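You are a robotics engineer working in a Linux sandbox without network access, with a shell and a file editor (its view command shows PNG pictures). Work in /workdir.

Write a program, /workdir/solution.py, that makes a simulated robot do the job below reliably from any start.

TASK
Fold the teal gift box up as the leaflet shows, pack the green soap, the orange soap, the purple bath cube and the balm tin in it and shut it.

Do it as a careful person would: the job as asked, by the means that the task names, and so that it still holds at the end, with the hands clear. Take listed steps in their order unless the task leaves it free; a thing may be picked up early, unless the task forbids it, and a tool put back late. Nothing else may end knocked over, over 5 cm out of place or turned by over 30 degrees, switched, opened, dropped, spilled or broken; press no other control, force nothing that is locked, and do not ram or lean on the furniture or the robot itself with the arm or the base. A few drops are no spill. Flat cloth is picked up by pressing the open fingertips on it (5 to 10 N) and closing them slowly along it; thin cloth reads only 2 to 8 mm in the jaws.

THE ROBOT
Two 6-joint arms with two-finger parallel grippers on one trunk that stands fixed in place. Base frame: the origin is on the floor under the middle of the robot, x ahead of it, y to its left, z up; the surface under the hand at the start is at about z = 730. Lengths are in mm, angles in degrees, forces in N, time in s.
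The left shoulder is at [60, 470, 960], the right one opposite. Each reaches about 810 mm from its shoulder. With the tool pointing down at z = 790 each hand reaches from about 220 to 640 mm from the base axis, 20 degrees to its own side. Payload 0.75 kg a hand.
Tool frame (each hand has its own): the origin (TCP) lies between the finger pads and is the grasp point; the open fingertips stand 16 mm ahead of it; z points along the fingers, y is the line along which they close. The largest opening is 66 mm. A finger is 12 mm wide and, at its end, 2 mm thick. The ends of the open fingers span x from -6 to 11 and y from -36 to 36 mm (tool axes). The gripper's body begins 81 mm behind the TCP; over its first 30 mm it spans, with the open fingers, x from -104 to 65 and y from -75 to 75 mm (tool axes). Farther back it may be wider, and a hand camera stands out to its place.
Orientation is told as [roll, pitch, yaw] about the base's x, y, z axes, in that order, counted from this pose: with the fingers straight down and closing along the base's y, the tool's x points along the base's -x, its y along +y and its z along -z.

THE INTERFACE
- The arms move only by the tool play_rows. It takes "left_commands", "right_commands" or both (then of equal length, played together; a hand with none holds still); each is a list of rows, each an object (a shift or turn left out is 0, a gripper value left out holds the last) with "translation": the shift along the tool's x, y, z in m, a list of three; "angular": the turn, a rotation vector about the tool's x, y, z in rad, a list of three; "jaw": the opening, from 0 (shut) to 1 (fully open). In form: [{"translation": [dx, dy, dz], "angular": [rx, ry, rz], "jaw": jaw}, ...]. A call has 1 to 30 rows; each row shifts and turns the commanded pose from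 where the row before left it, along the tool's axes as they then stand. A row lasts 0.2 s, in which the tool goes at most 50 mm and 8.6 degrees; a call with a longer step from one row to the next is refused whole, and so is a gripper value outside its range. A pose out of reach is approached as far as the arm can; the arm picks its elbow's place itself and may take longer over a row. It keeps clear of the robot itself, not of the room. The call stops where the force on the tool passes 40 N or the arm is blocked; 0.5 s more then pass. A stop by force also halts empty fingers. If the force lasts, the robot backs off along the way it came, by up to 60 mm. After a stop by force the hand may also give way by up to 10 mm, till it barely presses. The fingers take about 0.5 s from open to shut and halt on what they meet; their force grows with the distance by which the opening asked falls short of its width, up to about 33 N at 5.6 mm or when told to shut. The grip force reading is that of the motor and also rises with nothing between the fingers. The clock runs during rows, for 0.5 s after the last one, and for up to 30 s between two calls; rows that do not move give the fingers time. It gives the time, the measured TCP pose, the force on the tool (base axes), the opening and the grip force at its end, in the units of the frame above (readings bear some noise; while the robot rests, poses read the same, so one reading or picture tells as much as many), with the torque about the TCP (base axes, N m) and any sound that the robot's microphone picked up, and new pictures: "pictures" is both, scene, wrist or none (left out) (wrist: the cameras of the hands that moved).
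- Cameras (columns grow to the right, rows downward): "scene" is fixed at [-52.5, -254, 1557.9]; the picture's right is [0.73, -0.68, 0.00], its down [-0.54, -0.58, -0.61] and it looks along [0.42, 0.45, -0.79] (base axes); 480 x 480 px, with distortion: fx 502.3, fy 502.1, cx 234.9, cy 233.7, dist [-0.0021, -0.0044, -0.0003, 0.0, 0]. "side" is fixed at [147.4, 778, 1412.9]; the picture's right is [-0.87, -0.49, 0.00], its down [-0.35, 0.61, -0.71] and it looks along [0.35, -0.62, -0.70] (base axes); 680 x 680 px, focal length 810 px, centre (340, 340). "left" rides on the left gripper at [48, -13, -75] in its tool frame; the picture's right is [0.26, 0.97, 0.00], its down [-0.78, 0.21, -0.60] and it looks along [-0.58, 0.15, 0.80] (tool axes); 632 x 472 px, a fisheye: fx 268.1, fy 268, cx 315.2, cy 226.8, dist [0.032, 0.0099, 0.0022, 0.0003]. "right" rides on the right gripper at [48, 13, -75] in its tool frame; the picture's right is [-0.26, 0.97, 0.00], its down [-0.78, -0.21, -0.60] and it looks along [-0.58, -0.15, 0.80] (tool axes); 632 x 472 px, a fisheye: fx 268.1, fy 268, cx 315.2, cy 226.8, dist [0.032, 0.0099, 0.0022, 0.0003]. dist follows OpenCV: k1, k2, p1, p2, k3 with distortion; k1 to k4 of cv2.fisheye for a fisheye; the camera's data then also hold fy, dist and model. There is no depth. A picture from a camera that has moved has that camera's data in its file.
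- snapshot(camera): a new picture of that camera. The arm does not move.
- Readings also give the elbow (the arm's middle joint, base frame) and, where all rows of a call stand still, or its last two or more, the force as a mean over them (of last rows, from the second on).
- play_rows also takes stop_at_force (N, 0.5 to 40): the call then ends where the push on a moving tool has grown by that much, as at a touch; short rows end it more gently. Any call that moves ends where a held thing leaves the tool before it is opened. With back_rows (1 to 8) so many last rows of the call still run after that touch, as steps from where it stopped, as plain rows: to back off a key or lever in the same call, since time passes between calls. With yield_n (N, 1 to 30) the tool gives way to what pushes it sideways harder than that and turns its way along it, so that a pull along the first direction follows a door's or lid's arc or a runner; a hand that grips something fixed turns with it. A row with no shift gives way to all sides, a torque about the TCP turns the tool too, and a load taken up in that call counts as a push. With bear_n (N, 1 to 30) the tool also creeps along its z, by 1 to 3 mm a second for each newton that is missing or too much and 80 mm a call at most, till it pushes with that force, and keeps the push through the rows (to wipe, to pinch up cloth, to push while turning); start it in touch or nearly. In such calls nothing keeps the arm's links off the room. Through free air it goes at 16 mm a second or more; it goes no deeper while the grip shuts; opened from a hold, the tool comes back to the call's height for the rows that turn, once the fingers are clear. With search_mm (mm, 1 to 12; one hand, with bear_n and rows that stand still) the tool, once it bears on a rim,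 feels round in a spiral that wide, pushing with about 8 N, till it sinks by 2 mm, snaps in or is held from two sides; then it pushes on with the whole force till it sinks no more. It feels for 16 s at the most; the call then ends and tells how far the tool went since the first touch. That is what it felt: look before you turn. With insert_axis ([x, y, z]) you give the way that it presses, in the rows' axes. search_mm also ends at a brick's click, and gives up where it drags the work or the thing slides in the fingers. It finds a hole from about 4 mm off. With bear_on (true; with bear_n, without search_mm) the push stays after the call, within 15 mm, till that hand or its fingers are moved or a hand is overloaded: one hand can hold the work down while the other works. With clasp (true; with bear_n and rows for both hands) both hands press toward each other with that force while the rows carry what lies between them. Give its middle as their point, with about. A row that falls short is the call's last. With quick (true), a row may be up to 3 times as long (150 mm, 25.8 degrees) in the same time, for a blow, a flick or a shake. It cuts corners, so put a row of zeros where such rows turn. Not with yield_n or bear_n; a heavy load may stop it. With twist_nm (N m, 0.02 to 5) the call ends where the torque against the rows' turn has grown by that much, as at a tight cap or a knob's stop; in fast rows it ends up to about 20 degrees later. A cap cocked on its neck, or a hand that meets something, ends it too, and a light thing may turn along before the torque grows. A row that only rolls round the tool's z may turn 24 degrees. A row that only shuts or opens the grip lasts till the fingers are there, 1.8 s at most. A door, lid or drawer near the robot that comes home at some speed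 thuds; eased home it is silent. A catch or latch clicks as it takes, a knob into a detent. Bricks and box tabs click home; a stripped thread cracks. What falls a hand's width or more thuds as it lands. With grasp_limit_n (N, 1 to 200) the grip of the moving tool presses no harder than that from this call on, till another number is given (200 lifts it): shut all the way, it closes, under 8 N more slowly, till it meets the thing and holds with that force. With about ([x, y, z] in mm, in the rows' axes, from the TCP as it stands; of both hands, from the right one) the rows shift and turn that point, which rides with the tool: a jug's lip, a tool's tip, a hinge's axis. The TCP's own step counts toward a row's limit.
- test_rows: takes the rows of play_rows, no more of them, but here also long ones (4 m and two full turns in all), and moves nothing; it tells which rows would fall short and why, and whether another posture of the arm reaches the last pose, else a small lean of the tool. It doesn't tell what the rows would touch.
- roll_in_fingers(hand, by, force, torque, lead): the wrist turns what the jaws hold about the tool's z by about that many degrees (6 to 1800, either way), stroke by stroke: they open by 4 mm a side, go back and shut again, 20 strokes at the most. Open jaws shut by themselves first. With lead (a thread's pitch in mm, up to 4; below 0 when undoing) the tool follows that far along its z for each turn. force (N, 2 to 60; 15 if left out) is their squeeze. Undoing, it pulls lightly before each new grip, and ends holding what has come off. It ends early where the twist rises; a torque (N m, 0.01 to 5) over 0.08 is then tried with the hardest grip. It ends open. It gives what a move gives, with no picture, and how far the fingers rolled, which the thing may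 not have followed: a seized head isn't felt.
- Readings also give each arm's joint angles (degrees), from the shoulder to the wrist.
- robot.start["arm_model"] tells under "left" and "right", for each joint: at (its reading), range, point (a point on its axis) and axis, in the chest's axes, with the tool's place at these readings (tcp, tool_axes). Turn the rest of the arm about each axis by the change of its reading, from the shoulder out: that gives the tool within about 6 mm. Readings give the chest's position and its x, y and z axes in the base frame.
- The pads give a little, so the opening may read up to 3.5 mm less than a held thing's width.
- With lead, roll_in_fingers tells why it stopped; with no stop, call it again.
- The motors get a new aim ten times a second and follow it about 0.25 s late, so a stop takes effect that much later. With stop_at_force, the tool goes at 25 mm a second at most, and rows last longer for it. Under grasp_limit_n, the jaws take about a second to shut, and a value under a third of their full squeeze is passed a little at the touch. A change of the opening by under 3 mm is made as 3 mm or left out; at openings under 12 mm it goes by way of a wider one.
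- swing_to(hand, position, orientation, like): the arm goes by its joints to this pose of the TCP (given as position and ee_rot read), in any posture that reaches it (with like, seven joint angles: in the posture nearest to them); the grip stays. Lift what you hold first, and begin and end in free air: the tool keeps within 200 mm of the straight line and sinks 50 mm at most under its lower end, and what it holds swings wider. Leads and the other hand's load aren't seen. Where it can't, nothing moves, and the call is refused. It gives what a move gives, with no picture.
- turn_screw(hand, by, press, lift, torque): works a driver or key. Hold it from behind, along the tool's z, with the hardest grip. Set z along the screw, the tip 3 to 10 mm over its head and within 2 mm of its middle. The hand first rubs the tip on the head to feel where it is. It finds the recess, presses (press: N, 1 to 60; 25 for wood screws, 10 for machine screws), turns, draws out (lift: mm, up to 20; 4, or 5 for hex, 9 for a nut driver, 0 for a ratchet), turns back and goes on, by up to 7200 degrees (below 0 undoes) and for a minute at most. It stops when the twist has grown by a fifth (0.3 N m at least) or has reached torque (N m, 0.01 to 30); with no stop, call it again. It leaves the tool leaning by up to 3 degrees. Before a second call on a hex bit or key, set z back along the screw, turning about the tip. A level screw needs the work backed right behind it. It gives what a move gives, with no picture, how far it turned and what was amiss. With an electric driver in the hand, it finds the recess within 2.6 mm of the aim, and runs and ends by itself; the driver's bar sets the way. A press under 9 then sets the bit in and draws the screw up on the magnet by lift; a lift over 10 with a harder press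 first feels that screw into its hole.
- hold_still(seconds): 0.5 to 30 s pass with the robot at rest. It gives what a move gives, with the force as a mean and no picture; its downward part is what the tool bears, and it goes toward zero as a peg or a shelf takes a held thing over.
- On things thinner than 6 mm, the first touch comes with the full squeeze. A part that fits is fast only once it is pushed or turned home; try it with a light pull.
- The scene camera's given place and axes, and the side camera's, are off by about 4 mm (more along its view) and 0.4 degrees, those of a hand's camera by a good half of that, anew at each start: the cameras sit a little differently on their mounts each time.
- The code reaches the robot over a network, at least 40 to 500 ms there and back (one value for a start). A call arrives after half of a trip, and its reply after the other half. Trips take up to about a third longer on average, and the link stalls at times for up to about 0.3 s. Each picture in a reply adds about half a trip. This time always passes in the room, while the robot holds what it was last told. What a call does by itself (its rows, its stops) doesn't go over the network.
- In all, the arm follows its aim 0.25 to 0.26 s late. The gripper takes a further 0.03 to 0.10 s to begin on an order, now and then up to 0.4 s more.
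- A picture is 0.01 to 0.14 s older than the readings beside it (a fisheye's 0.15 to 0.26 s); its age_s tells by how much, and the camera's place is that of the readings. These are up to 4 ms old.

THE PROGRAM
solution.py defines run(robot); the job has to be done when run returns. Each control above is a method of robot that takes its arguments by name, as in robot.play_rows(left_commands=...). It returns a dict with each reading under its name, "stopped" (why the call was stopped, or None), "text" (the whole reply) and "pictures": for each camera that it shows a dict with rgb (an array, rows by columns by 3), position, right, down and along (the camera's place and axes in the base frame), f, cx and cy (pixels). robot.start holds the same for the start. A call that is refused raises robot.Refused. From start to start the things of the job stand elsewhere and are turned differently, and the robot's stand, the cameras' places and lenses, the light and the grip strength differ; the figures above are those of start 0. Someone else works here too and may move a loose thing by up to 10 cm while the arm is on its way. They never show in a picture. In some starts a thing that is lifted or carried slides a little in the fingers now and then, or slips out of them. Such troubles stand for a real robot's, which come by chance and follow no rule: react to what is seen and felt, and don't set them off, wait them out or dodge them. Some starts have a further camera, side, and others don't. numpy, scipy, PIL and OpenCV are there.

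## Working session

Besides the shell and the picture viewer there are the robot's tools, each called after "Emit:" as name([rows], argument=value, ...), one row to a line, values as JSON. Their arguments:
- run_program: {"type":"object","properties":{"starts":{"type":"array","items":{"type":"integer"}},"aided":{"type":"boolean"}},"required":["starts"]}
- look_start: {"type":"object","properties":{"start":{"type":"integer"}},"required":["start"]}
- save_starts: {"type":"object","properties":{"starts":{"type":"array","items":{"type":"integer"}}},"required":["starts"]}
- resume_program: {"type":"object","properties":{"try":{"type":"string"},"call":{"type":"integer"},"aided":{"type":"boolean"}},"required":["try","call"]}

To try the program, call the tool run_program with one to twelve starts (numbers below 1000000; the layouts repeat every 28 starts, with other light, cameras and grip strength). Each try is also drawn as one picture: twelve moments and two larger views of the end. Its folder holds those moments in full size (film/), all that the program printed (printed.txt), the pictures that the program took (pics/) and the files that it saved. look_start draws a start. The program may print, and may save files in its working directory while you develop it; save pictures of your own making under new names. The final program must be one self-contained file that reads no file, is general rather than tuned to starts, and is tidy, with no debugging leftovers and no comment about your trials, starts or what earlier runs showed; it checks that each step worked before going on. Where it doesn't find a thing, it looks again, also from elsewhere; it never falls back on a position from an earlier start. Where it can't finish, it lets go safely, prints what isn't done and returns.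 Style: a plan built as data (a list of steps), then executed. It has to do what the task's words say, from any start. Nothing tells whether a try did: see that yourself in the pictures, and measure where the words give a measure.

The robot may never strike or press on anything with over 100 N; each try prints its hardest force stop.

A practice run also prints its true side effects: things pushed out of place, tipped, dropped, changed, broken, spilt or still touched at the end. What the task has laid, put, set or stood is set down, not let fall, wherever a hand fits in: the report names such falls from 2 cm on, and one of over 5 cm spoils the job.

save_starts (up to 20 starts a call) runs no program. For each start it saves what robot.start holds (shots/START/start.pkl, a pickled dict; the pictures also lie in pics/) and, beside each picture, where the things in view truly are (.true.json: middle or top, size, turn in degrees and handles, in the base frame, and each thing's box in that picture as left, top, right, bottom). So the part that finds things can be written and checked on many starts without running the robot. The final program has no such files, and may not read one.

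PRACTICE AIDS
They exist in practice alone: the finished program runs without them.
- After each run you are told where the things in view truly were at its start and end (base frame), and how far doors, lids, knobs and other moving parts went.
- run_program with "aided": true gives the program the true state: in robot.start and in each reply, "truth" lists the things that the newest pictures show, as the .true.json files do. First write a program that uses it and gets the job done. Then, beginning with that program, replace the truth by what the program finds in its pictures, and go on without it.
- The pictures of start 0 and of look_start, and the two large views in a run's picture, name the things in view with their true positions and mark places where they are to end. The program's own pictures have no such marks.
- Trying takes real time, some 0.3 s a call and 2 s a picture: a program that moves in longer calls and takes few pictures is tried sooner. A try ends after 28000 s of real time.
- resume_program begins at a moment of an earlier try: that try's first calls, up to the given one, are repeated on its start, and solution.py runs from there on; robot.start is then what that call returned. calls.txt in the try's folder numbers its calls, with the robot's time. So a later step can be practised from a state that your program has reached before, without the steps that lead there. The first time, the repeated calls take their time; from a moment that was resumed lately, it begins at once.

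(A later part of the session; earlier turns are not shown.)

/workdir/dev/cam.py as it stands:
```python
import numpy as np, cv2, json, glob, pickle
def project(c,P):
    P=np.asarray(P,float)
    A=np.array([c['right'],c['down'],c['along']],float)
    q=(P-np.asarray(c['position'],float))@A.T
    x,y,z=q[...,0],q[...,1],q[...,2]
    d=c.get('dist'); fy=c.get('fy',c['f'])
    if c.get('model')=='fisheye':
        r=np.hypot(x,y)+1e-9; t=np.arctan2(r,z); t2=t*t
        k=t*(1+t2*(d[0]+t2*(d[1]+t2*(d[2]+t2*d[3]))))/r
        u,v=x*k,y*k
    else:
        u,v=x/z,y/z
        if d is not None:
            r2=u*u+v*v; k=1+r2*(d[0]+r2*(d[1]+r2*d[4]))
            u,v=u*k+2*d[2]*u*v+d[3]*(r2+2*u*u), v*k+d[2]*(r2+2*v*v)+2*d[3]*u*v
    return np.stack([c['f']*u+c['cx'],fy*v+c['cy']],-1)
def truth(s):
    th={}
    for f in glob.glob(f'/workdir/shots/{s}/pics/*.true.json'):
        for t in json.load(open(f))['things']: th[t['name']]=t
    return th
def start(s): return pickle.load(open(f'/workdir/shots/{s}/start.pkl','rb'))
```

```bash
cd /workdir && cat dev/skills0.py dev/skills1.py solution.py
```

```text
from lib import *
L='left'
LENGTH={n:max(apply(inverse(CREASE[INDEX[n]]),(x,y,0))[1] for x,y in PANELS[n][3]) for n in NAMES}
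LENGTH['inner wall']=53.1
def over(s,y,z,tilt=0,flip=0,pitch=0): return shift(s,y,z)@turn(X,tilt)@turn(Y,pitch)@turn(Z,180*flip)@DOWN
def inner_at(s,y,z,w,tilt=0,flip=0,pitch=0): return shift(s,y,z)@turn(X,tilt)@shift(0,w/2,0)@turn(Y,pitch)@turn(Z,180*flip)@DOWN
def pick_flip(g,h,F,poses):
    best=[]
    for flip in(0,1):
        qs=g.postures(h,[F@p for p in poses(flip)])
        if qs is not None: best.append((np.abs(qs[0]-g.arms[h].aim).sum()+np.abs(qs[0][5])*.5,flip))
    if not best: raise Failed('no flip')
    return min(best)[1]
def refresh(g,h,panels,F=None,tag="released"):
    panels=NAMES
    w=g.world; w.loosen(6,2); g.call('snapshot',camera='side')
    for p in panels:
        if p in g.fresh: w.expect(p,g.fresh[p],.2)
    g.look(h); g.say(tag,h,F,None)
def lever(g,panel,roll,s=0,length=None,press=22,squeeze=7,back=8,flip=None,h=L,trace=False,top=None):
    w=g.world; th=w.angle(panel)+(w.angle("wall top")*1.1 if panel=="inner wall" else 0); Ln=length or LENGTH[panel]; crease=lambda:w.crease(panel) if panel!="inner wall" else w.box()@CREASE[INDEX[panel]]
    ye=Ln*np.cos(np.radians(th)); ze=Ln*np.sin(np.radians(th)); flat=ze<2
    tilt=-1.5 if flat else min(2.5,-1.5+(ze-2)*.6)
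    touch=ye+back-.095*ze; op=min(OPEN,touch+(4.5 if flat else 7))
    if flip is None: flip=pick_flip(g,h,crease(),lambda f:[inner_at(s,-back,0,op,a,f) for a in(0,roll/2,roll)])
    sg=1 if flip else -1
    g.travel(h,crease()@inner_at(s,-back,(top or ze)+20,op,tilt,flip),jaw=op); g.look(h)
    ok=g.settle(h,lambda:crease()@inner_at(s,-back,6,op,tilt,flip),within=1.3)
    F=crease()
    if trace or not ok: g.say(f'{panel} above {ok} flip{flip}',h,F,None)
    P=inner_at(s,-back,.75,op,tilt,flip); pu=dict(push=(0,0,-14 if flat else -press),finger=0 if flat else sg*op/2)
    g.move(h,F@P,step=2,hold=1,**pu)
    g.stay(h,jaw=touch-4,hold=0,grasp_limit_n=18 if flat else 10,**pu)
    g.say('squeezed',h,F,'side' if trace else None)
    c=vec(0,-back+(op-g.arms[h].width)/2,.75)
    for a0,a1 in((0,roll/4),(roll/4,roll/2),(roll/2,roll)) if trace else ((0,roll),):
        ok=g.follow(h,[F@turn(X,a,c)@P for a in steps(a0,a1,4)],push=(0,0,-press),finger=sg*touch/2,jaw=touch-20,grasp_limit_n=squeeze); g.say(f'rolled {a1}',h,F)
        if not ok: break
    Q=inverse(F)@g.goal(h)
    g.follow(h,[F@turn(X,-8,c)@Q,F@turn(X,-16,c)@Q]*1,jaw=OPEN,grasp_limit_n=200); Q=inverse(F)@g.goal(h)
    g.move(h,F@shift(0,-5,ze+40)@Q); refresh(g,h,[panel],F)
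def polar(r,a): return r*vec(0,np.cos(np.radians(a)),np.sin(np.radians(a)))
def outer_at(s,p,w,tilt=0,flip=0): return shift(s,p[1],p[2])@turn(X,tilt)@shift(0,-w/2,0)@turn(Z,180*flip)@DOWN
def flatten(g,panel,to,s=0,flip=None,h=L,trace=False,hand_over=132):
    w=g.world; th=w.angle(panel); Ln=LENGTH[panel]
    ye=Ln*np.cos(np.radians(th)); ze=Ln*np.sin(np.radians(th)); z0=max(3,ze-22)
    yi=z0/np.tan(np.radians(th)); lo,hi=min(yi,ye)-7,max(yi,ye)+7; op=max(hi-lo,24); mid=(lo+hi)/2
    depth=ze-z0; tilt=hand_over-90+2
    if flip is None: flip=pick_flip(g,h,w.crease(panel),lambda f:[turn(X,a)@over(s,0,35,0,f) for a in(0,tilt/2,tilt)])
    sg=1 if flip else -1
    g.travel(h,w.crease(panel)@over(s,mid,ze+25,0,flip),jaw=op); g.look(h)
    ok=g.settle(h,lambda:w.crease(panel)@over(s,mid,z0,0,flip),within=2)
    F=w.crease(panel); path=[];jaws=[]
    for a in steps(th,85,6):
        e=polar(Ln,a); gap=depth/np.tan(np.radians(a))
        path.append(F@over(s,e[1]-gap/2,e[2]-depth,0,flip)); jaws.append(max(0,gap-3))
    g.follow(h,[F@over(s,(ye+yi)/2,z0,0,flip)],jaw=max(0,ye-yi-3),hold=1,grasp_limit_n=200)
    rho=Ln-depth-1; P=over(s,0,rho,0,flip)
    g.follow(h,path+[F@P]*2,jaw=jaws+[0,0])
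    if trace: g.say('pinched',h,F)
    g.follow(h,[F@turn(X,a)@P for a in steps(0,tilt,5)],push=(0,0,-4))
    if trace: g.say('bent',h,F)
    def at(a): return polar(rho,a)+polar(1,a-90)
    gap=Ln-rho+9
    g.follow(h,[F@outer_at(s,at(hand_over),x,tilt,flip) for x in(6,12,18)],jaw=[12,18,18],push=(0,0,-5),finger=-sg*9)
    if trace: g.say('opened',h,F)
    k=7; ws=np.linspace(18,gap,k)
    g.follow(h,[F@outer_at(s,at(a),x,t,flip) for a,x,t in zip(np.linspace(hand_over,150,k),ws,np.linspace(tilt,0,k+1)[1:])],jaw=list(ws),push=(0,0,-6),finger=-sg*gap/2)
    if trace: g.say('upright',h,F)
    g.follow(h,[F@outer_at(s,at(a),gap,0,flip) for a in steps(150,to,5)],push=(0,0,-7),finger=-sg*gap/2,hold=2); g.say('flat',h,F)
    g.follow(h,[F@outer_at(s,at(a),gap,0,flip) for a in steps(to,125,10)]+[F@outer_at(s,at(115)+Y*k*8,gap+k*8,0,flip) for k in(1,2,3)],jaw=[gap]*len(steps(to,125,10))+[gap+k*8 for k in(1,2,3)])
    g.move(h,shift(z=50)@g.goal(h),jaw=OPEN); refresh(g,h,[panel],F)
def drag(g,at,yaw,move,spin,press=12,h=L):
    w=g.world; P=shift(*at,0)@turn(Z,yaw)@DOWN
    g.travel(h,w.box()@shift(z=25)@P,jaw=OPEN); g.look(h); B=w.box(); T=B@shift(z=.75)@P
    g.move(h,T,step=6,push=(0,0,-press),hold=1)
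    B1=displaced(B,(*move,0),(0,0,spin)); g.follow(h,[b@shift(z=.75)@P for b in line(B,B1,12,3)],push=(0,0,-press),hold=1)
    M=g.tip(h)@inverse(T)@B; g.move(h,shift(z=50)@g.goal(h)); w.x[:3]=M[0,3],M[1,3],np.degrees(np.arctan2(M[1,0],M[0,0])); x=w.x[:3].copy()
    w.loosen(12,8); n=g.look(h); print('drag',at,'wanted',B1[:2,3],np.degrees(np.arctan2(B1[1,0],B1[0,0])).round(1),'hand',x,'seen',w.x[:3],n,g.angles())
def begin(g):
    g.place_from_truth(); w=g.world
    b=g.arms['right']; q=b.q.copy(); q[0]-=25; g.play('right',g.sweep('right',b.q,q))
    for p,yaw,t in(((0,40,170),90,0),((-30,0,120),0,15),((30,100,120),-90,-15)):
        g.travel(L,w.box()@shift(*p)@turn(Z,yaw)@turn(X,t)@DOWN); g.look(L)
from skills0 import *
R='right'
def tool(x,y,z,yaw=0,lx=0,ly=0): return shift(x,y,z)@turn((-ly,lx,0))@turn(Z,yaw)@DOWN
def recalibrate(g):
    g.world=w=World(g.world.chains); g.call('snapshot',camera='side'); g.place_from_truth()
    for n in NAMES[1:]: w.expect(n,g.true.get(n,0),.2)
    for p in(tool(0,0,170,90),tool(-30,0,130,0,0,-15),tool(10,40,130,-90,0,15)):
        g.travel(L,w.box()@p,height=TABLE+130); g.look(L)
def slide(g,to,at=(0,0),press=7,h=L):
    w=g.world
    for k in range(3):
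        move=vec(*to,0)-w.box()[:3,3]*(1,1,0)
        if norm(move)<8: return
        P=tool(*at,.75,90); g.travel(h,w.box()@shift(z=70)@P,jaw=0,height=TABLE+100); T=w.box()@P
        g.move(h,shift(z=8)@T); g.move(h,T,step=4,push=(0,0,-press),hold=1); T0=g.tip(h)
        g.move(h,shift(*move*(1+4/norm(move)))@T,step=12,push=(0,0,-press),hold=1); d=g.tip(h)[:2,3]-T0[:2,3]
        g.move(h,shift(z=12)@g.goal(h)); g.move(h,shift(z=130)@g.goal(h),jaw=OPEN); w.x[:2]+=d; w.loosen(6,3); g.look(h); print('slide',to,w.x[:3],g.angles())
def hold(g,h,P,press=15,above=30,height=TABLE+100):
    w=g.world; g.travel(h,w.box()@shift(z=above)@P,jaw=OPEN,height=height); g.look(h); g.stay(h,jaw=0,hold=0)
    g.move(h,w.box()@shift(z=8)@P,jaw=0,hold=1); g.move(h,w.box()@P,step=4,push=(0,0,-press),hold=2); g.say('hold',h,None,None)
def let_go(g,h,up=90):
    g.move(h,shift(z=4)@g.goal(h),step=2); g.move(h,shift(z=up)@g.goal(h))
def ear(g,panel,to=135,r=33,depth=20,trace=False):
    w=g.world; sx=1 if panel.startswith('right') else -1; sy=1 if 'back' in panel else -1
    side=panel.split()[0]+' side'; th=w.angle(panel)
    def at(a,d=depth):
        S=w.panels()[INDEX[side]]; C=CREASE[INDEX[panel]]
        P=frame([(0,sx*sy,0),np.cross((-sx,0,0),(0,sx*sy,0)),(-sx,0,0)],(sx*(143.5-d),sy*(57.2+r),0))
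        T=S@turn(C[:3,0],a,C[:3,3])@P; up=w.crease(side); U=turn(up[:3,0],84-w.angle(side),up[:3,3])@T
        if a==th: U[:3,3]=T[:3,3]
        return U
    g.travel(L,at(th,-25),jaw=26,height=TABLE+85); g.look(L); g.move(L,at(th,-5)); g.settle(L,lambda:at(th),within=2,looks=0)
    g.stay(L,jaw=0,hold=0); g.say('pinched',L,None,'side' if trace else None)
    for a0,a1 in((th,40),(40,90),(90,to)) if trace else ((th,to),):
        g.follow(L,[at(a) for a in steps(a0,a1,7)],hold=1); g.say(f'{panel} {a1}',L)
    rest=.55*to-2
    g.follow(L,[at(a) for a in steps(to,rest,8)]); g.stay(L,jaw=22,hold=0); g.move(L,at(rest,-30)); g.say('let go',L)
def bend_inner(g,alpha=42,psi=143,s=0):
    w=g.world; F=w.crease('front wall'); I=lambda:w.panels()[INDEX['inner wall']]
    E=apply(inverse(F)@I(),(0,-171.5,0)); th=sum(w.angle(p) for p in('front wall','wall top','inner wall'))
    ye,ze=E[1:]; z0=max(3,ze-22); yi=ye-(ze-z0)/np.tan(np.radians(th)); lo,hi=yi-7,ye+7; op=hi-lo; mid=(lo+hi)/2; depth=ze-z0
    flip=pick_flip(g,L,F,lambda f:[over(s,50,40,a,f) for a in(0,25,50)])
    g.travel(L,F@over(s,mid,ze+25,0,flip),jaw=op); g.look(L)
    g.settle(L,lambda:w.crease('front wall')@over(s,mid,z0,0,flip),within=2); F=w.crease('front wall'); path=[];jaws=[]
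    def point(p,r):
        a=np.interp(p,(th,90,psi),(w.angle('front wall'),alpha*.55,alpha)); return polar(53.9,a)+polar(4.9,(a+p)/2)+polar(r,p)
    for a in steps(th,85,6):
        e=point(a,53); gap=depth/np.tan(np.radians(a)); path.append(F@over(s,e[1]-gap/2,e[2]-depth,0,flip)); jaws.append(max(0,gap-3))
    g.follow(L,[F@over(s,(ye+yi)/2,z0,0,flip)],jaw=max(0,ye-yi-3),hold=1,grasp_limit_n=200)
    P=lambda p:F@over(s,*point(p,52-depth)[1:],p-90,flip)
    g.follow(L,path+[P(90)]*2,jaw=jaws+[0,0]); g.say('pinched',L,F)
    g.follow(L,[P(p) for p in steps(90,psi,5)],push=(0,0,-2)); g.say('bent',L,F)
    g.follow(L,[P(p) for p in steps(psi,90,8)]); g.stay(L,jaw=40,hold=1); g.move(L,shift(z=70)@g.goal(L),jaw=OPEN)
    refresh(g,L,['front wall','wall top','inner wall'],F)
def front(g,s,u,z,roll,lx=0,wd=0): return g.world.box()@tool(s,u-59.6,z,0,lx,-roll)@shift(0,wd/2,0)
def lift_front(g,s=-25,to=62,lx=2):
    w=g.world
    def at(a,psi,rho=33):
        p=polar(53.9,a)+polar(4.9,a+3)+polar(rho,psi); return front(g,s,-p[1],p[2],90-psi,lx)
    g.travel(R,at(0,55,90),jaw=64,height=TABLE+100); g.look(R); g.move(R,at(0,55,55)); g.settle(R,lambda:at(0,55),within=2.5,looks=0)
    g.stay(R,jaw=0,hold=0); g.say('pinched',R)
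    g.follow(R,[at(a,55+a*.12) for a in steps(0,to,7)],push=(0,0,3),hold=1); g.say('lifted',R)
    g.follow(R,[at(a,55+a*.12) for a in steps(to,30,8)]); g.stay(R,jaw=30,hold=0); g.move(R,at(30,58.6,80),jaw=OPEN); g.look(R); g.say('let go',R)
def roll_front(g,s=-25,roll=36,lx=2):
    w=g.world; a0=w.angle('front wall'); Fy=w.box()[:3,1]
    at=lambda u,z,wd=0,r=roll,l=lx:front(g,s,u,z,r,l,wd)
    apex=lambda a:(-54*np.cos(np.radians(a)),54*np.sin(np.radians(a)))
    u0,z0=apex(a0); z0=max(z0-8,12)
    g.move(R,at(u0-50,95),jaw=0); g.settle(R,lambda:at(u0-42,z0),within=2.5,looks=0); g.say('before',R)
    path=[at(apex(a)[0]-3,max(z0,apex(a)[1]-10)) for a in steps(a0,88,8)]
    g.follow(R,line(g.goal(R),path[0],8)+path[1:4],push=1.5*Fy); g.say('half',R)
    g.follow(R,path[4:],push=3*Fy); g.say('up',R)
    ws=[0,0,8,16,24,32]
    g.follow(R,[at(u,43,x) for u,x in zip((-10,-17,-17,-17,-17,-17),ws)],jaw=ws,push=2*Fy); g.say('opened',R)
    g.follow(R,[at(u,43,32) for u in(-13,-9,-5,-1)],push=4*Fy); g.say('over',R)
    g.follow(R,[at(-1,z,32) for z in(39,35,31)],push=3*Fy-2*Z); g.say('down1',R)
    g.follow(R,[at(-1,z,x) for z,x in((28,28),(24,24),(21,24))],jaw=[28,24,24],push=1*Fy-3*Z); g.say('down2',R)
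    g.save('h')
def finish_front(g,s=-25,roll=36,lx=2,pull=75):
    w=g.world; B=w.box(); let_go(g,L,100); g.say('left gone',R)
    at=lambda u,z,wd=0,r=roll,l=lx:front(g,s,u,z,r,l,wd)
    g.follow(R,[at(-1-pull*k,21,24) for k in steps(0,1,.15)],push=-2*Z); g.say('pulled',R)
    w.x[:2]-=pull*B[:2,1]
    g.follow(R,[at(-1,21,24-6*k,roll*(1-k),lx-30*k) for k in steps(0,1,.14)],jaw=list(24-6*steps(0,1,.14)),push=-2*Z); g.say('upright',R)
    g.follow(R,[at(-1,21,x,0,lx-30) for x in(12,7,7)],jaw=[12,0,0],hold=1); g.say('closed',R)
import sys; sys.path.insert(0,'/workdir/dev')
from skills1 import *
def run(robot):
    g=Dev(robot,state('020','e')); w=g.world
    try:
        slide(g,(330,228))
        hold(g,L,tool(0,20,.75,90,0,26),press=22,above=75)
        lift_front(g); g.save('g')
        roll_front(g); finish_front(g); g.save('i')
    finally: g.dump()
```

```bash
cd /workdir && cat src/a_geometry.py src/b_blank.py
```

```text
import time

import cv2
import numpy as np
from scipy.spatial.transform import Rotation

X, Y, Z = np.eye(3)
TABLE = 730.0
HANDS = ("left", "right")


def vec(*values):
    return np.array(values, float)


def norm(v):
    return np.linalg.norm(v, axis=-1)


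def shift(x=0.0, y=0.0, z=0.0):
    pose = np.eye(4)
    pose[:3, 3] = x, y, z
    return pose


def turn(axis, degrees=None, about=None):
    """Rotation about an axis through a point; with no angle, the axis is a rotation vector in degrees."""
    size = float(np.linalg.norm(axis))
    pose = np.eye(4)
    if size < 1e-12:
        return pose
    x, y, z = np.asarray(axis, float) / size
    angle = np.radians(size if degrees is None else degrees)
    cross = np.array([[0, -z, y], [z, 0, -x], [-y, x, 0]])
    pose[:3, :3] += np.sin(angle) * cross + (1 - np.cos(angle)) * cross @ cross
    if about is not None:
        pose[:3, 3] = about - pose[:3, :3] @ about
    return pose


def frame(axes, origin):
    """Pose from three nearly orthogonal axes and an origin."""
    u, _, v = np.linalg.svd(np.array(axes, float).T)
    pose = shift(*origin)
    pose[:3, :3] = u @ v
    return pose


def inverse(pose):
    out = np.eye(4)
    out[:3, :3] = pose[:3, :3].T
    out[:3, 3] = -pose[:3, :3].T @ pose[:3, 3]
    return out


def apply(pose, points):
    return np.asarray(points, float) @ pose[:3, :3].T + pose[:3, 3]


def difference(a, b):
    """Shift (mm) and rotation vector (degrees) that take pose a to pose b."""
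    return b[:3, 3] - a[:3, 3], Rotation.from_matrix(b[:3, :3] @ a[:3, :3].T).as_rotvec(degrees=True)


def displaced(pose, move, spin=(0, 0, 0)):
    return shift(*move) @ turn(spin, about=pose[:3, 3]) @ pose


def line(a, b, step=30.0, swing=6.0):
    """Evenly spaced poses after a, up to b."""
    move, spin = difference(a, b)
    count = int(np.ceil(max(norm(move) / step, norm(spin) / swing, 1e-6)))
    return [displaced(a, move * k / count, spin * k / count) for k in range(1, count + 1)]


def steps(first, last, size):
    """Evenly spaced values after first, up to last."""
    return np.linspace(first, last, int(np.ceil(max(abs(last - first) / size, 1e-6))) + 1)[1:]


def wrap(degrees):
    return (degrees + 180.0) % 360.0 - 180.0


DOWN = turn(Y, 180)
TIP = shift(3.5, 0, 16)
JOINTS = [0, 1, 3, 4, 5, 6]


class Chain:
    """Kinematics of one arm, from joint angles in degrees to the frame between the fingertips."""

    def __init__(self, model, chest):
        self.at = vec(*model["at"])[JOINTS]
        self.points = np.array(model["point"])[JOINTS] + chest
        self.axes = np.array(model["axis"])[JOINTS]
        self.axes /= norm(self.axes)[:, None]
        self.limits = np.array(model["range"])[JOINTS]
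        self.tip = frame(model["tool_axes"], model["tcp"] + chest) @ TIP
        self.shoulder = self.points[1]

    def forward(self, q):
        pose, points, axes = np.eye(4), [], []
        for point, axis, angle in zip(self.points, self.axes, q - self.at):
            points.append(apply(pose, point))
            axes.append(pose[:3, :3] @ axis)
            pose = pose @ turn(axis, angle, point)
        return pose @ self.tip, np.array(points), np.array(axes)

    def solve(self, goal, q=None):
        """Joint angles for a pose, near q or in the ordinary posture, and what is left of the distance."""
        fresh = q is None
        q = self.seed(goal) if fresh else q.copy()
        for _ in range(25):
            pose, points, axes = self.forward(q)
            move, spin = difference(pose, goal)
            error = np.r_[move, 3.5 * spin]
            if norm(error) < 0.02:
                break
            slope = np.hstack([np.radians(np.cross(axes, pose[:3, 3] - points)), 3.5 * axes]).T
            change = np.linalg.solve(slope.T @ slope + 0.006 * np.eye(6), slope.T @ error)
            q += change * min(1.0, 25.0 / np.abs(change).max())
        if fresh:
            q[5] = wrap(q[5])
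        return q, norm(error)

    def seed(self, goal):
        q = vec(self.at[0], 35, 85, 0, 60, 0)
        now = self.forward(q)[0][:3, 3] - self.shoulder
        wanted = apply(goal, (0, 0, -216)) - self.shoulder
        q[0] += self.axes[0, 2] * wrap(np.degrees(np.arctan2(wanted[1], wanted[0]) - np.arctan2(now[1], now[0])))
        pose, _, axes = self.forward(q)
        q[5] = np.degrees(np.arctan2(np.cross(pose[:3, 0], goal[:3, 0]) @ axes[5], pose[:3, 0] @ goal[:3, 0]))
        return q

    def margin(self, q):
        """Degrees left before the nearest joint limit or the wrist's straight posture."""
        return min((q - self.limits[:, 0]).min(), (self.limits[:, 1] - q).min(), q[4] - 10, q[2] - 16)
CARD = 1.5


def mirrored(outline):
    return [(-x, y) for x, y in outline][::-1]


def symmetric(outline):
    return outline + mirrored(outline)


SIDE = [(91, -57.2), (145, -57.2), (145, 57.2), (91, 57.2)]
BACK_EAR = [(93.7, 57.2), (143.5, 57.2), (143.5, 96), (133.5, 116.3), (93.7, 116.3)]
FRONT_EAR = [(x, -y) for x, y in BACK_EAR][::-1]
WING = [(87.3, 119), (96, 120.5), (105, 126.3), (115, 137), (125, 152.3), (134.5, 170.5), (134.5, 202.5), (87.3, 220.5)]

# The blank laid flat, seen from its inside: x along the base, y toward the lid.
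# Each panel has its parent, a point on its crease, the crease's axis and its outline.
PANELS = {
    "base": (None, (0, 0), (1, 0), symmetric([(91, -59.6), (91, 59.6)])),
    "right side": ("base", (91, 0), (0, -1), SIDE),
    "left side": ("base", (-91, 0), (0, 1), mirrored(SIDE)),
    "right front ear": ("right side", (118, -57.2), (-1, 0), FRONT_EAR),
    "left front ear": ("left side", (-118, -57.2), (-1, 0), mirrored(FRONT_EAR)),
    "right back ear": ("right side", (118, 57.2), (1, 0), BACK_EAR),
    "left back ear": ("left side", (-118, 57.2), (1, 0), mirrored(BACK_EAR)),
    "front wall": ("base", (0, -59.6), (-1, 0), symmetric([(91.5, -113.5), (91.5, -59.6)])),
    "wall top": ("front wall", (0, -113.5), (-1, 0), symmetric([(89, -118.4), (89, -113.5)])),
    "inner wall": ("wall top", (0, -118.4), (-1, 0), symmetric([(86, -171.5), (88.7, -118.4)])),
    "back wall": ("base", (0, 59.6), (1, 0), symmetric([(91, 59.6), (91, 113.5)])),
    "lid": ("back wall", (0, 113.5), (1, 0), symmetric([(87.3, 113.5), (87.3, 225.2)])),
    "lid flap": ("lid", (0, 225.2), (1, 0), symmetric([(83, 225.2), (72, 272)])),
    "right lid wing": ("lid", (87.3, 186.5), (0, -1), WING),
    "left lid wing": ("lid", (-87.3, 186.5), (0, 1), mirrored(WING)),
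}
NAMES = list(PANELS)
INDEX = {name: i for i, name in enumerate(NAMES)}
PARENT = [INDEX.get(PANELS[name][0]) for name in NAMES]
# A crease's frame has x along the crease, y toward the panel and z out of the parent's inside face.
CREASE = [frame([(*axis, 0), (-axis[1], axis[0], 0), Z], (*point, 0)) for _, point, axis, _ in PANELS.values()]


def carried_by():
    """For each panel, which creases move it."""
    table = np.eye(len(NAMES), dtype=bool)
    for i in range(1, len(NAMES)):
        table[i] |= table[PARENT[i]]
    return table[:, 1:]


def borders():
    """Per panel its bounding lines; and points along all outlines, with their outward normals and panels."""
    lines = np.zeros((len(NAMES), 8, 3))
    lines[:, :, 2] = -1e3
    points, normals, owners = [], [], []
    for i, name in enumerate(NAMES):
        outline = np.array(PANELS[name][3], float)
        for j, (a, b) in enumerate(zip(outline, np.roll(outline, -1, 0))):
            normal = vec(b[1] - a[1], a[0] - b[0]) / norm(b - a)
            lines[i, j] = *normal, -normal @ a
            count = max(1, int(norm(b - a) / 5))
            for k in range(count):
                x, y = a + (b - a) * (k + 0.5) / count
                if y < -171 and 30 < abs(x) < 71:
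                    if not 37 < abs(x) < 64:
                        continue
                    y -= 2.3
                points.append((x, y, 0))
                normals.append((*normal, 0))
                owners.append(i)
    return lines, np.array(points), np.array(normals), np.array(owners)


CARRIED = carried_by()
BOUNDS, EDGE_POINTS, EDGE_NORMALS, EDGE_OWNERS = borders()


def placed_panels(base, angles):
    """For each panel, the pose that takes flat coordinates to the room."""
    poses = [base]
    for i in range(1, len(NAMES)):
        poses.append(poses[PARENT[i]] @ turn(CREASE[i][:3, 0], angles[i - 1], CREASE[i][:3, 3]))
    return np.array(poses)


def cast(poses, origin, rays, grow=0.0):
    """How far along each ray each panel is met; infinite where it is missed."""
    start = np.einsum("pji,pj->pi", poses[:, :3, :3], origin - poses[:, :3, 3])
    way = rays @ poses[:, :3, :3]
    depth = -start[:, None, 2] / np.where(np.abs(way[..., 2]) < 1e-9, 1e-9, way[..., 2])
    hit = start[:, None, :2] + depth[..., None] * way[..., :2]
    outside = (hit @ BOUNDS[:, :, :2].transpose(0, 2, 1) + BOUNDS[:, None, :, 2]).max(2)
    return np.where((outside < grow) & (depth > 0), depth, np.inf)
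```

```bash
cd /workdir && cat src/c_picture.py src/d_world.py; cat dev/mock.py dev/sheet.py; ls runs; ls runs/021_start19 start0 start0/pics
```

```text
class Picture:
    """One picture with its lens; the camera's frame has x to the right, y down and z along the view."""

    def __init__(self, data):
        self.pose = frame([data["right"], data["down"], data["along"]], data["position"])
        self.focus = vec(data["f"], data.get("fy", data["f"]))
        self.centre = vec(data["cx"], data["cy"])
        self.fisheye = data.get("model") == "fisheye"
        dist = np.zeros(5) if data.get("dist") is None else data["dist"]
        self.radial = dist[:4] if self.fisheye else [dist[0], dist[1], dist[4], 0.0]
        self.rgb = np.asarray(data["rgb"], np.float32)
        red, cyan = self.rgb[..., 0], self.rgb[..., 1:].mean(2)
        self.cyan = cyan - red
        self.teal = self.cyan / (red + cyan + 20)
        self.bright = self.rgb.max(2)

    def stretch(self, radius):
        square = np.minimum(radius * radius, 3.0)
        a, b, c, d = self.radial
        return 1 + square * (a + square * (b + square * (c + square * d)))

    def pixels(self, points):
        off = norm(points[..., :2]) + 1e-9
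        radius = np.arctan2(off, points[..., 2]) if self.fisheye else off / np.maximum(points[..., 2], 1.0)
        return points[..., :2] * (radius * self.stretch(radius) / off)[..., None] * self.focus + self.centre

    def rays(self, pixels):
        flat = (pixels - self.centre) / self.focus
        seen = norm(flat) + 1e-9
        radius = seen
        for _ in range(5):
            radius = seen / self.stretch(radius)
        angle = radius if self.fisheye else np.arctan(radius)
        return np.concatenate([flat * (np.sin(angle) / seen)[..., None], np.cos(angle)[..., None]], -1)

    def shows(self, points, border=4):
        pixels = self.pixels(points)
        size = vec(*self.bright.shape[::-1])
        return (pixels > border).all(-1) & (pixels < size - border).all(-1) & (points[..., 2] > 0.15 * norm(points))


def sample(image, pixels):
    grid = pixels.reshape(-1, pixels.shape[-2], 2).astype(np.float32)
    found = cv2.remap(image, grid[..., 0], grid[..., 1], cv2.INTER_LINEAR, borderValue=0)
    return found.reshape(pixels.shape[:-1] + image.shape[2:])


def across(picture, points, along, outward):
    """Where edge points are seen, and the edges' outward normals in the picture."""
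    pixels = picture.pixels(points)
    tangent = picture.pixels(points + 0.3 * along) - pixels
    normal = tangent[:, ::-1] * (1, -1) / (norm(tangent)[:, None] + 1e-9)
    side = ((picture.pixels(points + 0.3 * outward) - pixels) * normal).sum(1)
    return pixels, normal * np.where(side < 0, -1, 1)[:, None]


def step_place(profiles, index, half):
    """Offset, in samples, of the step in each profile from the given index."""
    part = profiles[np.arange(len(profiles))[:, None], index[:, None] + np.arange(-half, half + 1)]
    rise = part[:, :1] - part[:, -1:]
    share = (part - part[:, -1:]) / np.where(np.abs(rise) < 1, 1, rise)
    return np.clip(share, 0, 1).sum(1) - 0.5 - half


def fit_mount(picture, mount, width):
    """Corrects a hand camera's place from the outline of the dark fingers; gives it with the number of matches."""
    points, along, middles = [], [], []
    for sign in (1, -1):
        for a, b, count in (((4.8, 0, 0), (-4.8, 0, 0), 4), ((-4.8, 0, 0), (-28.1, 6.3, -66), 10),
                            ((4.8, 2.66, 0), (10.25, 13.1, -26), 8)):
            a, b = ((vec(*end) + Y * width / 2) * (1, sign, 1) for end in (a, b))
            for share in np.linspace(0.2, 0.8, count) if count == 4 else np.linspace(0.06, 0.95, count):
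                points.append(a + share * (b - a))
                along.append((b - a) / norm(b - a))
                middles.append((-0.5, sign * (width / 2 + 3), -16))
    axes, given = mount[:3, :3], mount[:3, 3]
    points, along, middles, place = np.array(points), np.array(along), np.array(middles), given
    for span in (16, 12, 6, 3):
        pixels, normal = across(picture, (points - place) @ axes, along @ axes, (points - middles) @ axes)
        offsets = np.arange(-span - 2, span + 2.01, 0.5)
        bright = sample(picture.bright, pixels[:, None] + offsets[:, None] * normal[:, None])
        i = np.arange(4, len(offsets) - 4)
        score = np.where((bright[:, i - 4] < 70) & (bright[:, i + 4] > 90), bright[:, i + 1] - bright[:, i - 1], 0)
        score = score * np.exp(-0.5 * (offsets[i] / span) ** 2)
        best, found = score.argmax(1) + 4, score.max(1) > 10
        target = pixels + normal * (offsets[best] + 0.5 * step_place(bright, best, 4))[:, None]
        for _ in range(4):
            miss, *moved = (((picture.pixels((points - place - 0.01 * way) @ axes) - target) * normal).sum(1)
                            for way in (0 * X, X, Y, Z))
            slope = (np.array(moved) - miss).T / 0.01
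            weight = found / ((span / 6) ** 2 + miss ** 2)
            place = place - np.linalg.solve(slope.T @ (slope * weight[:, None]) + np.eye(3) / 6,
                                            slope.T @ (weight * miss) + (place - given) / 6)
    return frame(axes.T, place), int((found & (np.abs(miss) < 0.6)).sum())
BOX, ANGLES = slice(0, 3), slice(3, 17)
ARM = {"left": slice(17, 34), "right": slice(34, 51)}
ARM_SPREAD = vec(0.8, 0.8, 1, 3, 3, 3, 2, 2, 2, 0.2, 0.2, 0.8, 0.8, 0.8, 0.25, 0.25, 0.25)


def screws(axes, points):
    """Velocity fields of turns by one degree."""
    return np.radians(np.hstack([axes, np.cross(points, axes)]))


SLIDES = np.hstack([np.zeros((3, 3)), np.eye(3)])


class World:
    """A Kalman filter over the box's place, its creases and the errors of the arms' readings.

    An arm's error consists of six joint offsets, a shift and a tilt of its foot, and a passing rest.
    """

    def __init__(self, chains):
        self.chains = chains
        self.x = np.zeros(51)
        self.cov = np.diag(np.r_[15, 15, 3, np.full(14, 0.2), ARM_SPREAD, ARM_SPREAD] ** 2)

    def box(self):
        return shift(self.x[0], self.x[1], TABLE + CARD / 2) @ turn(Z, self.x[2])

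    def panels(self):
        return placed_panels(self.box(), self.x[ANGLES])

    def angle(self, panel):
        return self.x[2 + INDEX[panel]]

    def spread(self, panel):
        return np.sqrt(np.diag(self.cov))[2 + INDEX[panel]]

    def crease(self, panel):
        return self.panels()[PARENT[INDEX[panel]]] @ CREASE[INDEX[panel]]

    def expect(self, panel, angle, spread):
        i = 2 + INDEX[panel]
        self.cov[i, :] = self.cov[:, i] = 0
        self.x[i], self.cov[i, i] = angle, spread ** 2

    def loosen(self, mm, degrees):
        self.cov[BOX, BOX] += np.diag([mm, mm, degrees]) ** 2

    def arm_moved(self, hand, degrees):
        keep = np.exp(-degrees / 40)
        rest = slice(ARM[hand].start + 11, ARM[hand].stop)
        self.x[rest] *= keep
        self.cov[rest, :] *= keep
        self.cov[:, rest] *= keep
        self.cov[rest, rest] += np.diag(ARM_SPREAD[11:] ** 2) * (1 - keep ** 2)

    def foot(self, hand):
        error = self.x[ARM[hand]]
        return shift(*error[6:9]) @ turn((*error[9:11], 0), about=self.chains[hand].shoulder)

    def tip(self, hand, q):
        """Where the fingertips truly are at these joint readings."""
        error = self.x[ARM[hand]]
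        return displaced(self.foot(hand) @ self.chains[hand].forward(q + error[:6])[0], error[11:14], error[14:])

    def joints(self, hand, pose, q=None):
        error = self.x[ARM[hand]]
        plain = inverse(self.foot(hand)) @ displaced(pose, -error[11:14], -error[14:])
        q, miss = self.chains[hand].solve(plain, None if q is None else q + error[:6])
        return q - error[:6], miss

    def slopes(self, hand, q, points, owners, gradient):
        """How each edge point's offset in the picture changes with the state."""
        poses = self.panels()
        creases = np.array([poses[PARENT[i]] @ CREASE[i] for i in range(1, len(NAMES))])
        tip, joints, axes = self.chains[hand].forward(q)
        wrench = np.hstack([np.cross(points, gradient), gradient])
        slopes = np.zeros((len(points), len(self.x)))
        slopes[:, BOX] = wrench @ np.vstack([SLIDES[:2], screws(Z, poses[0, :3, 3])]).T
        slopes[:, ANGLES] = wrench @ screws(creases[:, :3, 0], creases[:, :3, 3]).T * CARRIED[owners]
        slopes[:, ARM[hand]] = -wrench @ np.vstack([screws(axes, joints), SLIDES, screws(np.eye(3)[:2], joints[1]),
                                                    SLIDES, screws(np.eye(3), tip[:3, 3])]).T
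        return slopes

    def edges(self, camera):
        """Outline points on the faces turned to the camera, with their directions and outward normals."""
        poses = self.panels()[EDGE_OWNERS]
        axes = poses[:, :3, :3]
        points = np.einsum("nij,nj->ni", axes, EDGE_POINTS) + poses[:, :3, 3]
        outward, face = np.einsum("nij,nj->ni", axes, EDGE_NORMALS), axes[:, :, 2]
        points += face * (CARD / 2 * np.sign(((camera[:3, 3] - points) * face).sum(1)))[:, None]
        return points, np.cross(face, outward), outward

    def match(self, picture, camera, span):
        """Outline points that stand against the background, and where the picture shows them."""
        points, along, outward = self.edges(camera)
        axes = camera[:3, :3]
        local = (points - camera[:3, 3]) @ axes
        pixels, normal = across(picture, local, along @ axes, outward @ axes)
        k = np.flatnonzero(picture.shows(local))
        for off in (3.0, 6.0):
            rays = picture.rays(pixels[k] + off * normal[k]) @ axes.T
            k = k[np.isinf(cast(self.panels(), camera[:3, 3], rays)).all(0)]
        if not len(k):
            return k, pixels[k], normal[k]
        offsets = np.arange(-span - 3, span + 3.01, 0.5)
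        track = pixels[k, None] + offsets[:, None] * normal[k, None]
        teal, cyan, bright = (sample(image, track) for image in (picture.teal, picture.cyan, picture.bright))
        i = np.arange(6, len(offsets) - 6)
        good = (teal[:, i - 6] + teal[:, i - 4] > 0.16) & (teal[:, i + 6] + teal[:, i + 4] < -0.04) & (bright[:, i + 6] > 60)
        score = np.where(good, (cyan[:, i - 1] - cyan[:, i + 1]) * np.exp(-0.5 * (offsets[i] / (span + 1)) ** 2), 0)
        best, found = score.argmax(1) + 6, score.max(1) > 2
        target = pixels[k] + normal[k] * (offsets[best] + 0.5 * step_place(cyan, best, 5))[:, None]
        return k[found], target[found], normal[k][found]

    def observe(self, hand, q, mount, picture, spans=(30, 20, 12, 6, 3, 3)):
        """Fits the state to a hand camera's picture; gives the number of outline points that agree."""
        prior, knowledge = self.x.copy(), np.linalg.inv(self.cov)
        for span in spans:
            k, target, normal = self.match(picture, self.tip(hand, q) @ mount, span)
            if len(k) < 12:
                self.x = prior
                return 0
            for _ in range(2):
                camera = self.tip(hand, q) @ mount
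                points = self.edges(camera)[0][k]
                miss, *moved = (((picture.pixels(apply(inverse(camera), points + 0.05 * way)) - target) * normal).sum(1)
                                for way in (0 * X, X, Y, Z))
                slopes = self.slopes(hand, q, points, EDGE_OWNERS[k], (np.array(moved) - miss).T / 0.05)
                weight = 0.2 / (max(0.7, span / 4) ** 2 + miss ** 2)
                total = knowledge + slopes.T @ (slopes * weight[:, None])
                self.x = self.x - np.linalg.solve(total, slopes.T @ (weight * miss) + knowledge @ (self.x - prior))
        self.cov = np.linalg.inv(total)
        return int((np.abs(miss) < 1.2).sum())
"""kinematic stand-in for crash tests: python3 dev/mock.py START"""
import sys,os,runpy,json; sys.path.insert(0,'/workdir/dev')
import lib
from lib import *
from cam import start, truth
class Mock:
    class Refused(Exception): pass
    def __init__(s,n):
        s.start=start(n); s.start['truth']=list(truth(n).values()); s.t=0
        s.arm={h:Arm(h,s.start) for h in HANDS}; s.T={h:a.reading@inverse(TIP) for h,a in s.arm.items()}; s.q={h:a.q for h,a in s.arm.items()}; s.w={h:66. for h in HANDS}
    def reply(s):
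        l={'stopped':None,'time':s.t,'text':'','pictures':{}}
        for h in HANDS:
            T=s.T[h]; q=np.zeros(7); q[JOINTS]=s.q[h]
            l.update({h+'_position':T[:3,3],h+'_ee_rot':Rotation.from_matrix(T[:3,:3]@DOWN[:3,:3]).as_euler('xyz',degrees=True),h+'_joint angles':q,h+'_width':s.w[h],h+'_grip_force':0,h+'_torque':[0,0,0],h+'_contact_force':[0,0,0]})
        return l
    def play_rows(s,**k):
        for h in HANDS:
            rows=k.get(h+'_commands') or []; assert len(rows)<=30
            for r in rows:
                t=np.array(r.get('translation',(0,0,0)))*1000; a=np.degrees(r.get('angular',(0,0,0))); assert norm(t)<=50 and norm(a)<=8.6
                s.T[h]=s.T[h]@shift(*t)@turn(a); s.q[h],e=s.arm[h].chain.solve(s.T[h]@TIP,s.q[h]); s.t+=.2
                if 'jaw' in r: s.w[h]=r['jaw']*66
        s.t+=.6; return s.reply()
    def hold_still(s,seconds): return s.reply()
    def snapshot(s,camera):
        d=dict(s.start['pictures'][camera])
        if camera in HANDS:
            C=s.T[camera]@TIP@s.arm[camera].given_mount; d.update(position=C[:3,3],right=C[:3,0],down=C[:3,1],along=C[:3,2])
        return {'pictures':{camera:d}}
if __name__=='__main__':
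    sys.argv[2:]=[os.path.abspath(x) for x in sys.argv[2:]]; os.makedirs('/tmp/mock',exist_ok=True); os.chdir('/tmp/mock')
    time.sleep=lambda t:0; lib.World.observe=lambda *a,**k:100
    if len(sys.argv)>2:
        d=pickle.load(open(sys.argv[2],'rb')); m=Mock(int(sys.argv[1]))
        for h,a in d['arms'].items(): m.T[h]=a.command@inverse(TIP); m.q[h]=a.q
        m.start={**m.start,**m.reply(),'pictures':m.start['pictures']}
    else: m=Mock(int(sys.argv[1]))
    runpy.run_path('/workdir/solution.py')['run'](m)
import sys,glob,cv2,numpy as np,json
sys.path.insert(0,'/workdir/dev')
from cam import project
# sheet.py run cam first last [cols] [x y z half]
run=sorted(glob.glob(f'/workdir/runs/{sys.argv[1]}*'))[-1]; cams=sys.argv[2].split(','); a,b=int(sys.argv[3]),int(sys.argv[4]); cols=int(sys.argv[5]) if len(sys.argv)>5 else 4
W=1600//cols; out=[]
for f in sorted(glob.glob(run+'/pics/*.png')):
    n,c=f.split('/')[-1][:-4].split('_')
    if c not in cams or not a<=int(n)<=b: continue
    im=cv2.imread(f)
    if c in('left','right'): im=im[::-1,::-1][:,40:-40]
    elif len(sys.argv)>6:
        cd=json.load(open(f[:-4]+'.json')); P=np.array(sys.argv[6:9],float); u=project(cd,P); r=int(float(sys.argv[9])*cd['f']/np.linalg.norm(P-cd['position']))
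        im=cv2.getRectSubPix(im,(2*r,int(1.6*r)),(float(u[0]),float(u[1])))
    im=cv2.resize(im,(W,int(W*.8)),interpolation=cv2.INTER_CUBIC if im.shape[1]<W else cv2.INTER_AREA); cv2.putText(im,n,(4,18),0,.6,(0,0,255),2); out.append(im)
while len(out)%cols: out.append(out[0]*0)
cv2.imwrite('/tmp/m0.png',np.vstack([np.hstack(out[i:i+cols]) for i in range(0,len(out),cols)])); print(run,len(out))
003_start0
004_start0
005_start24
006_start24
007_start24
008_start24
009_start24
010_start24
011_start23
012_start19
013_start19
014_start19
015_start19
016_start19
017_start19
018_start19
019_start19
020_start19
021_start19
runs/021_start19:
calls.txt
film
film.png
log.pkl
pics
printed.txt
seen.pkl
solution.py
state_g.pkl
state_h.pkl

start0:
pics

start0/pics:
000_left.json
000_left.png
000_right.json
000_right.png
000_scene.json
000_scene.png
000_side.json
000_side.png
```

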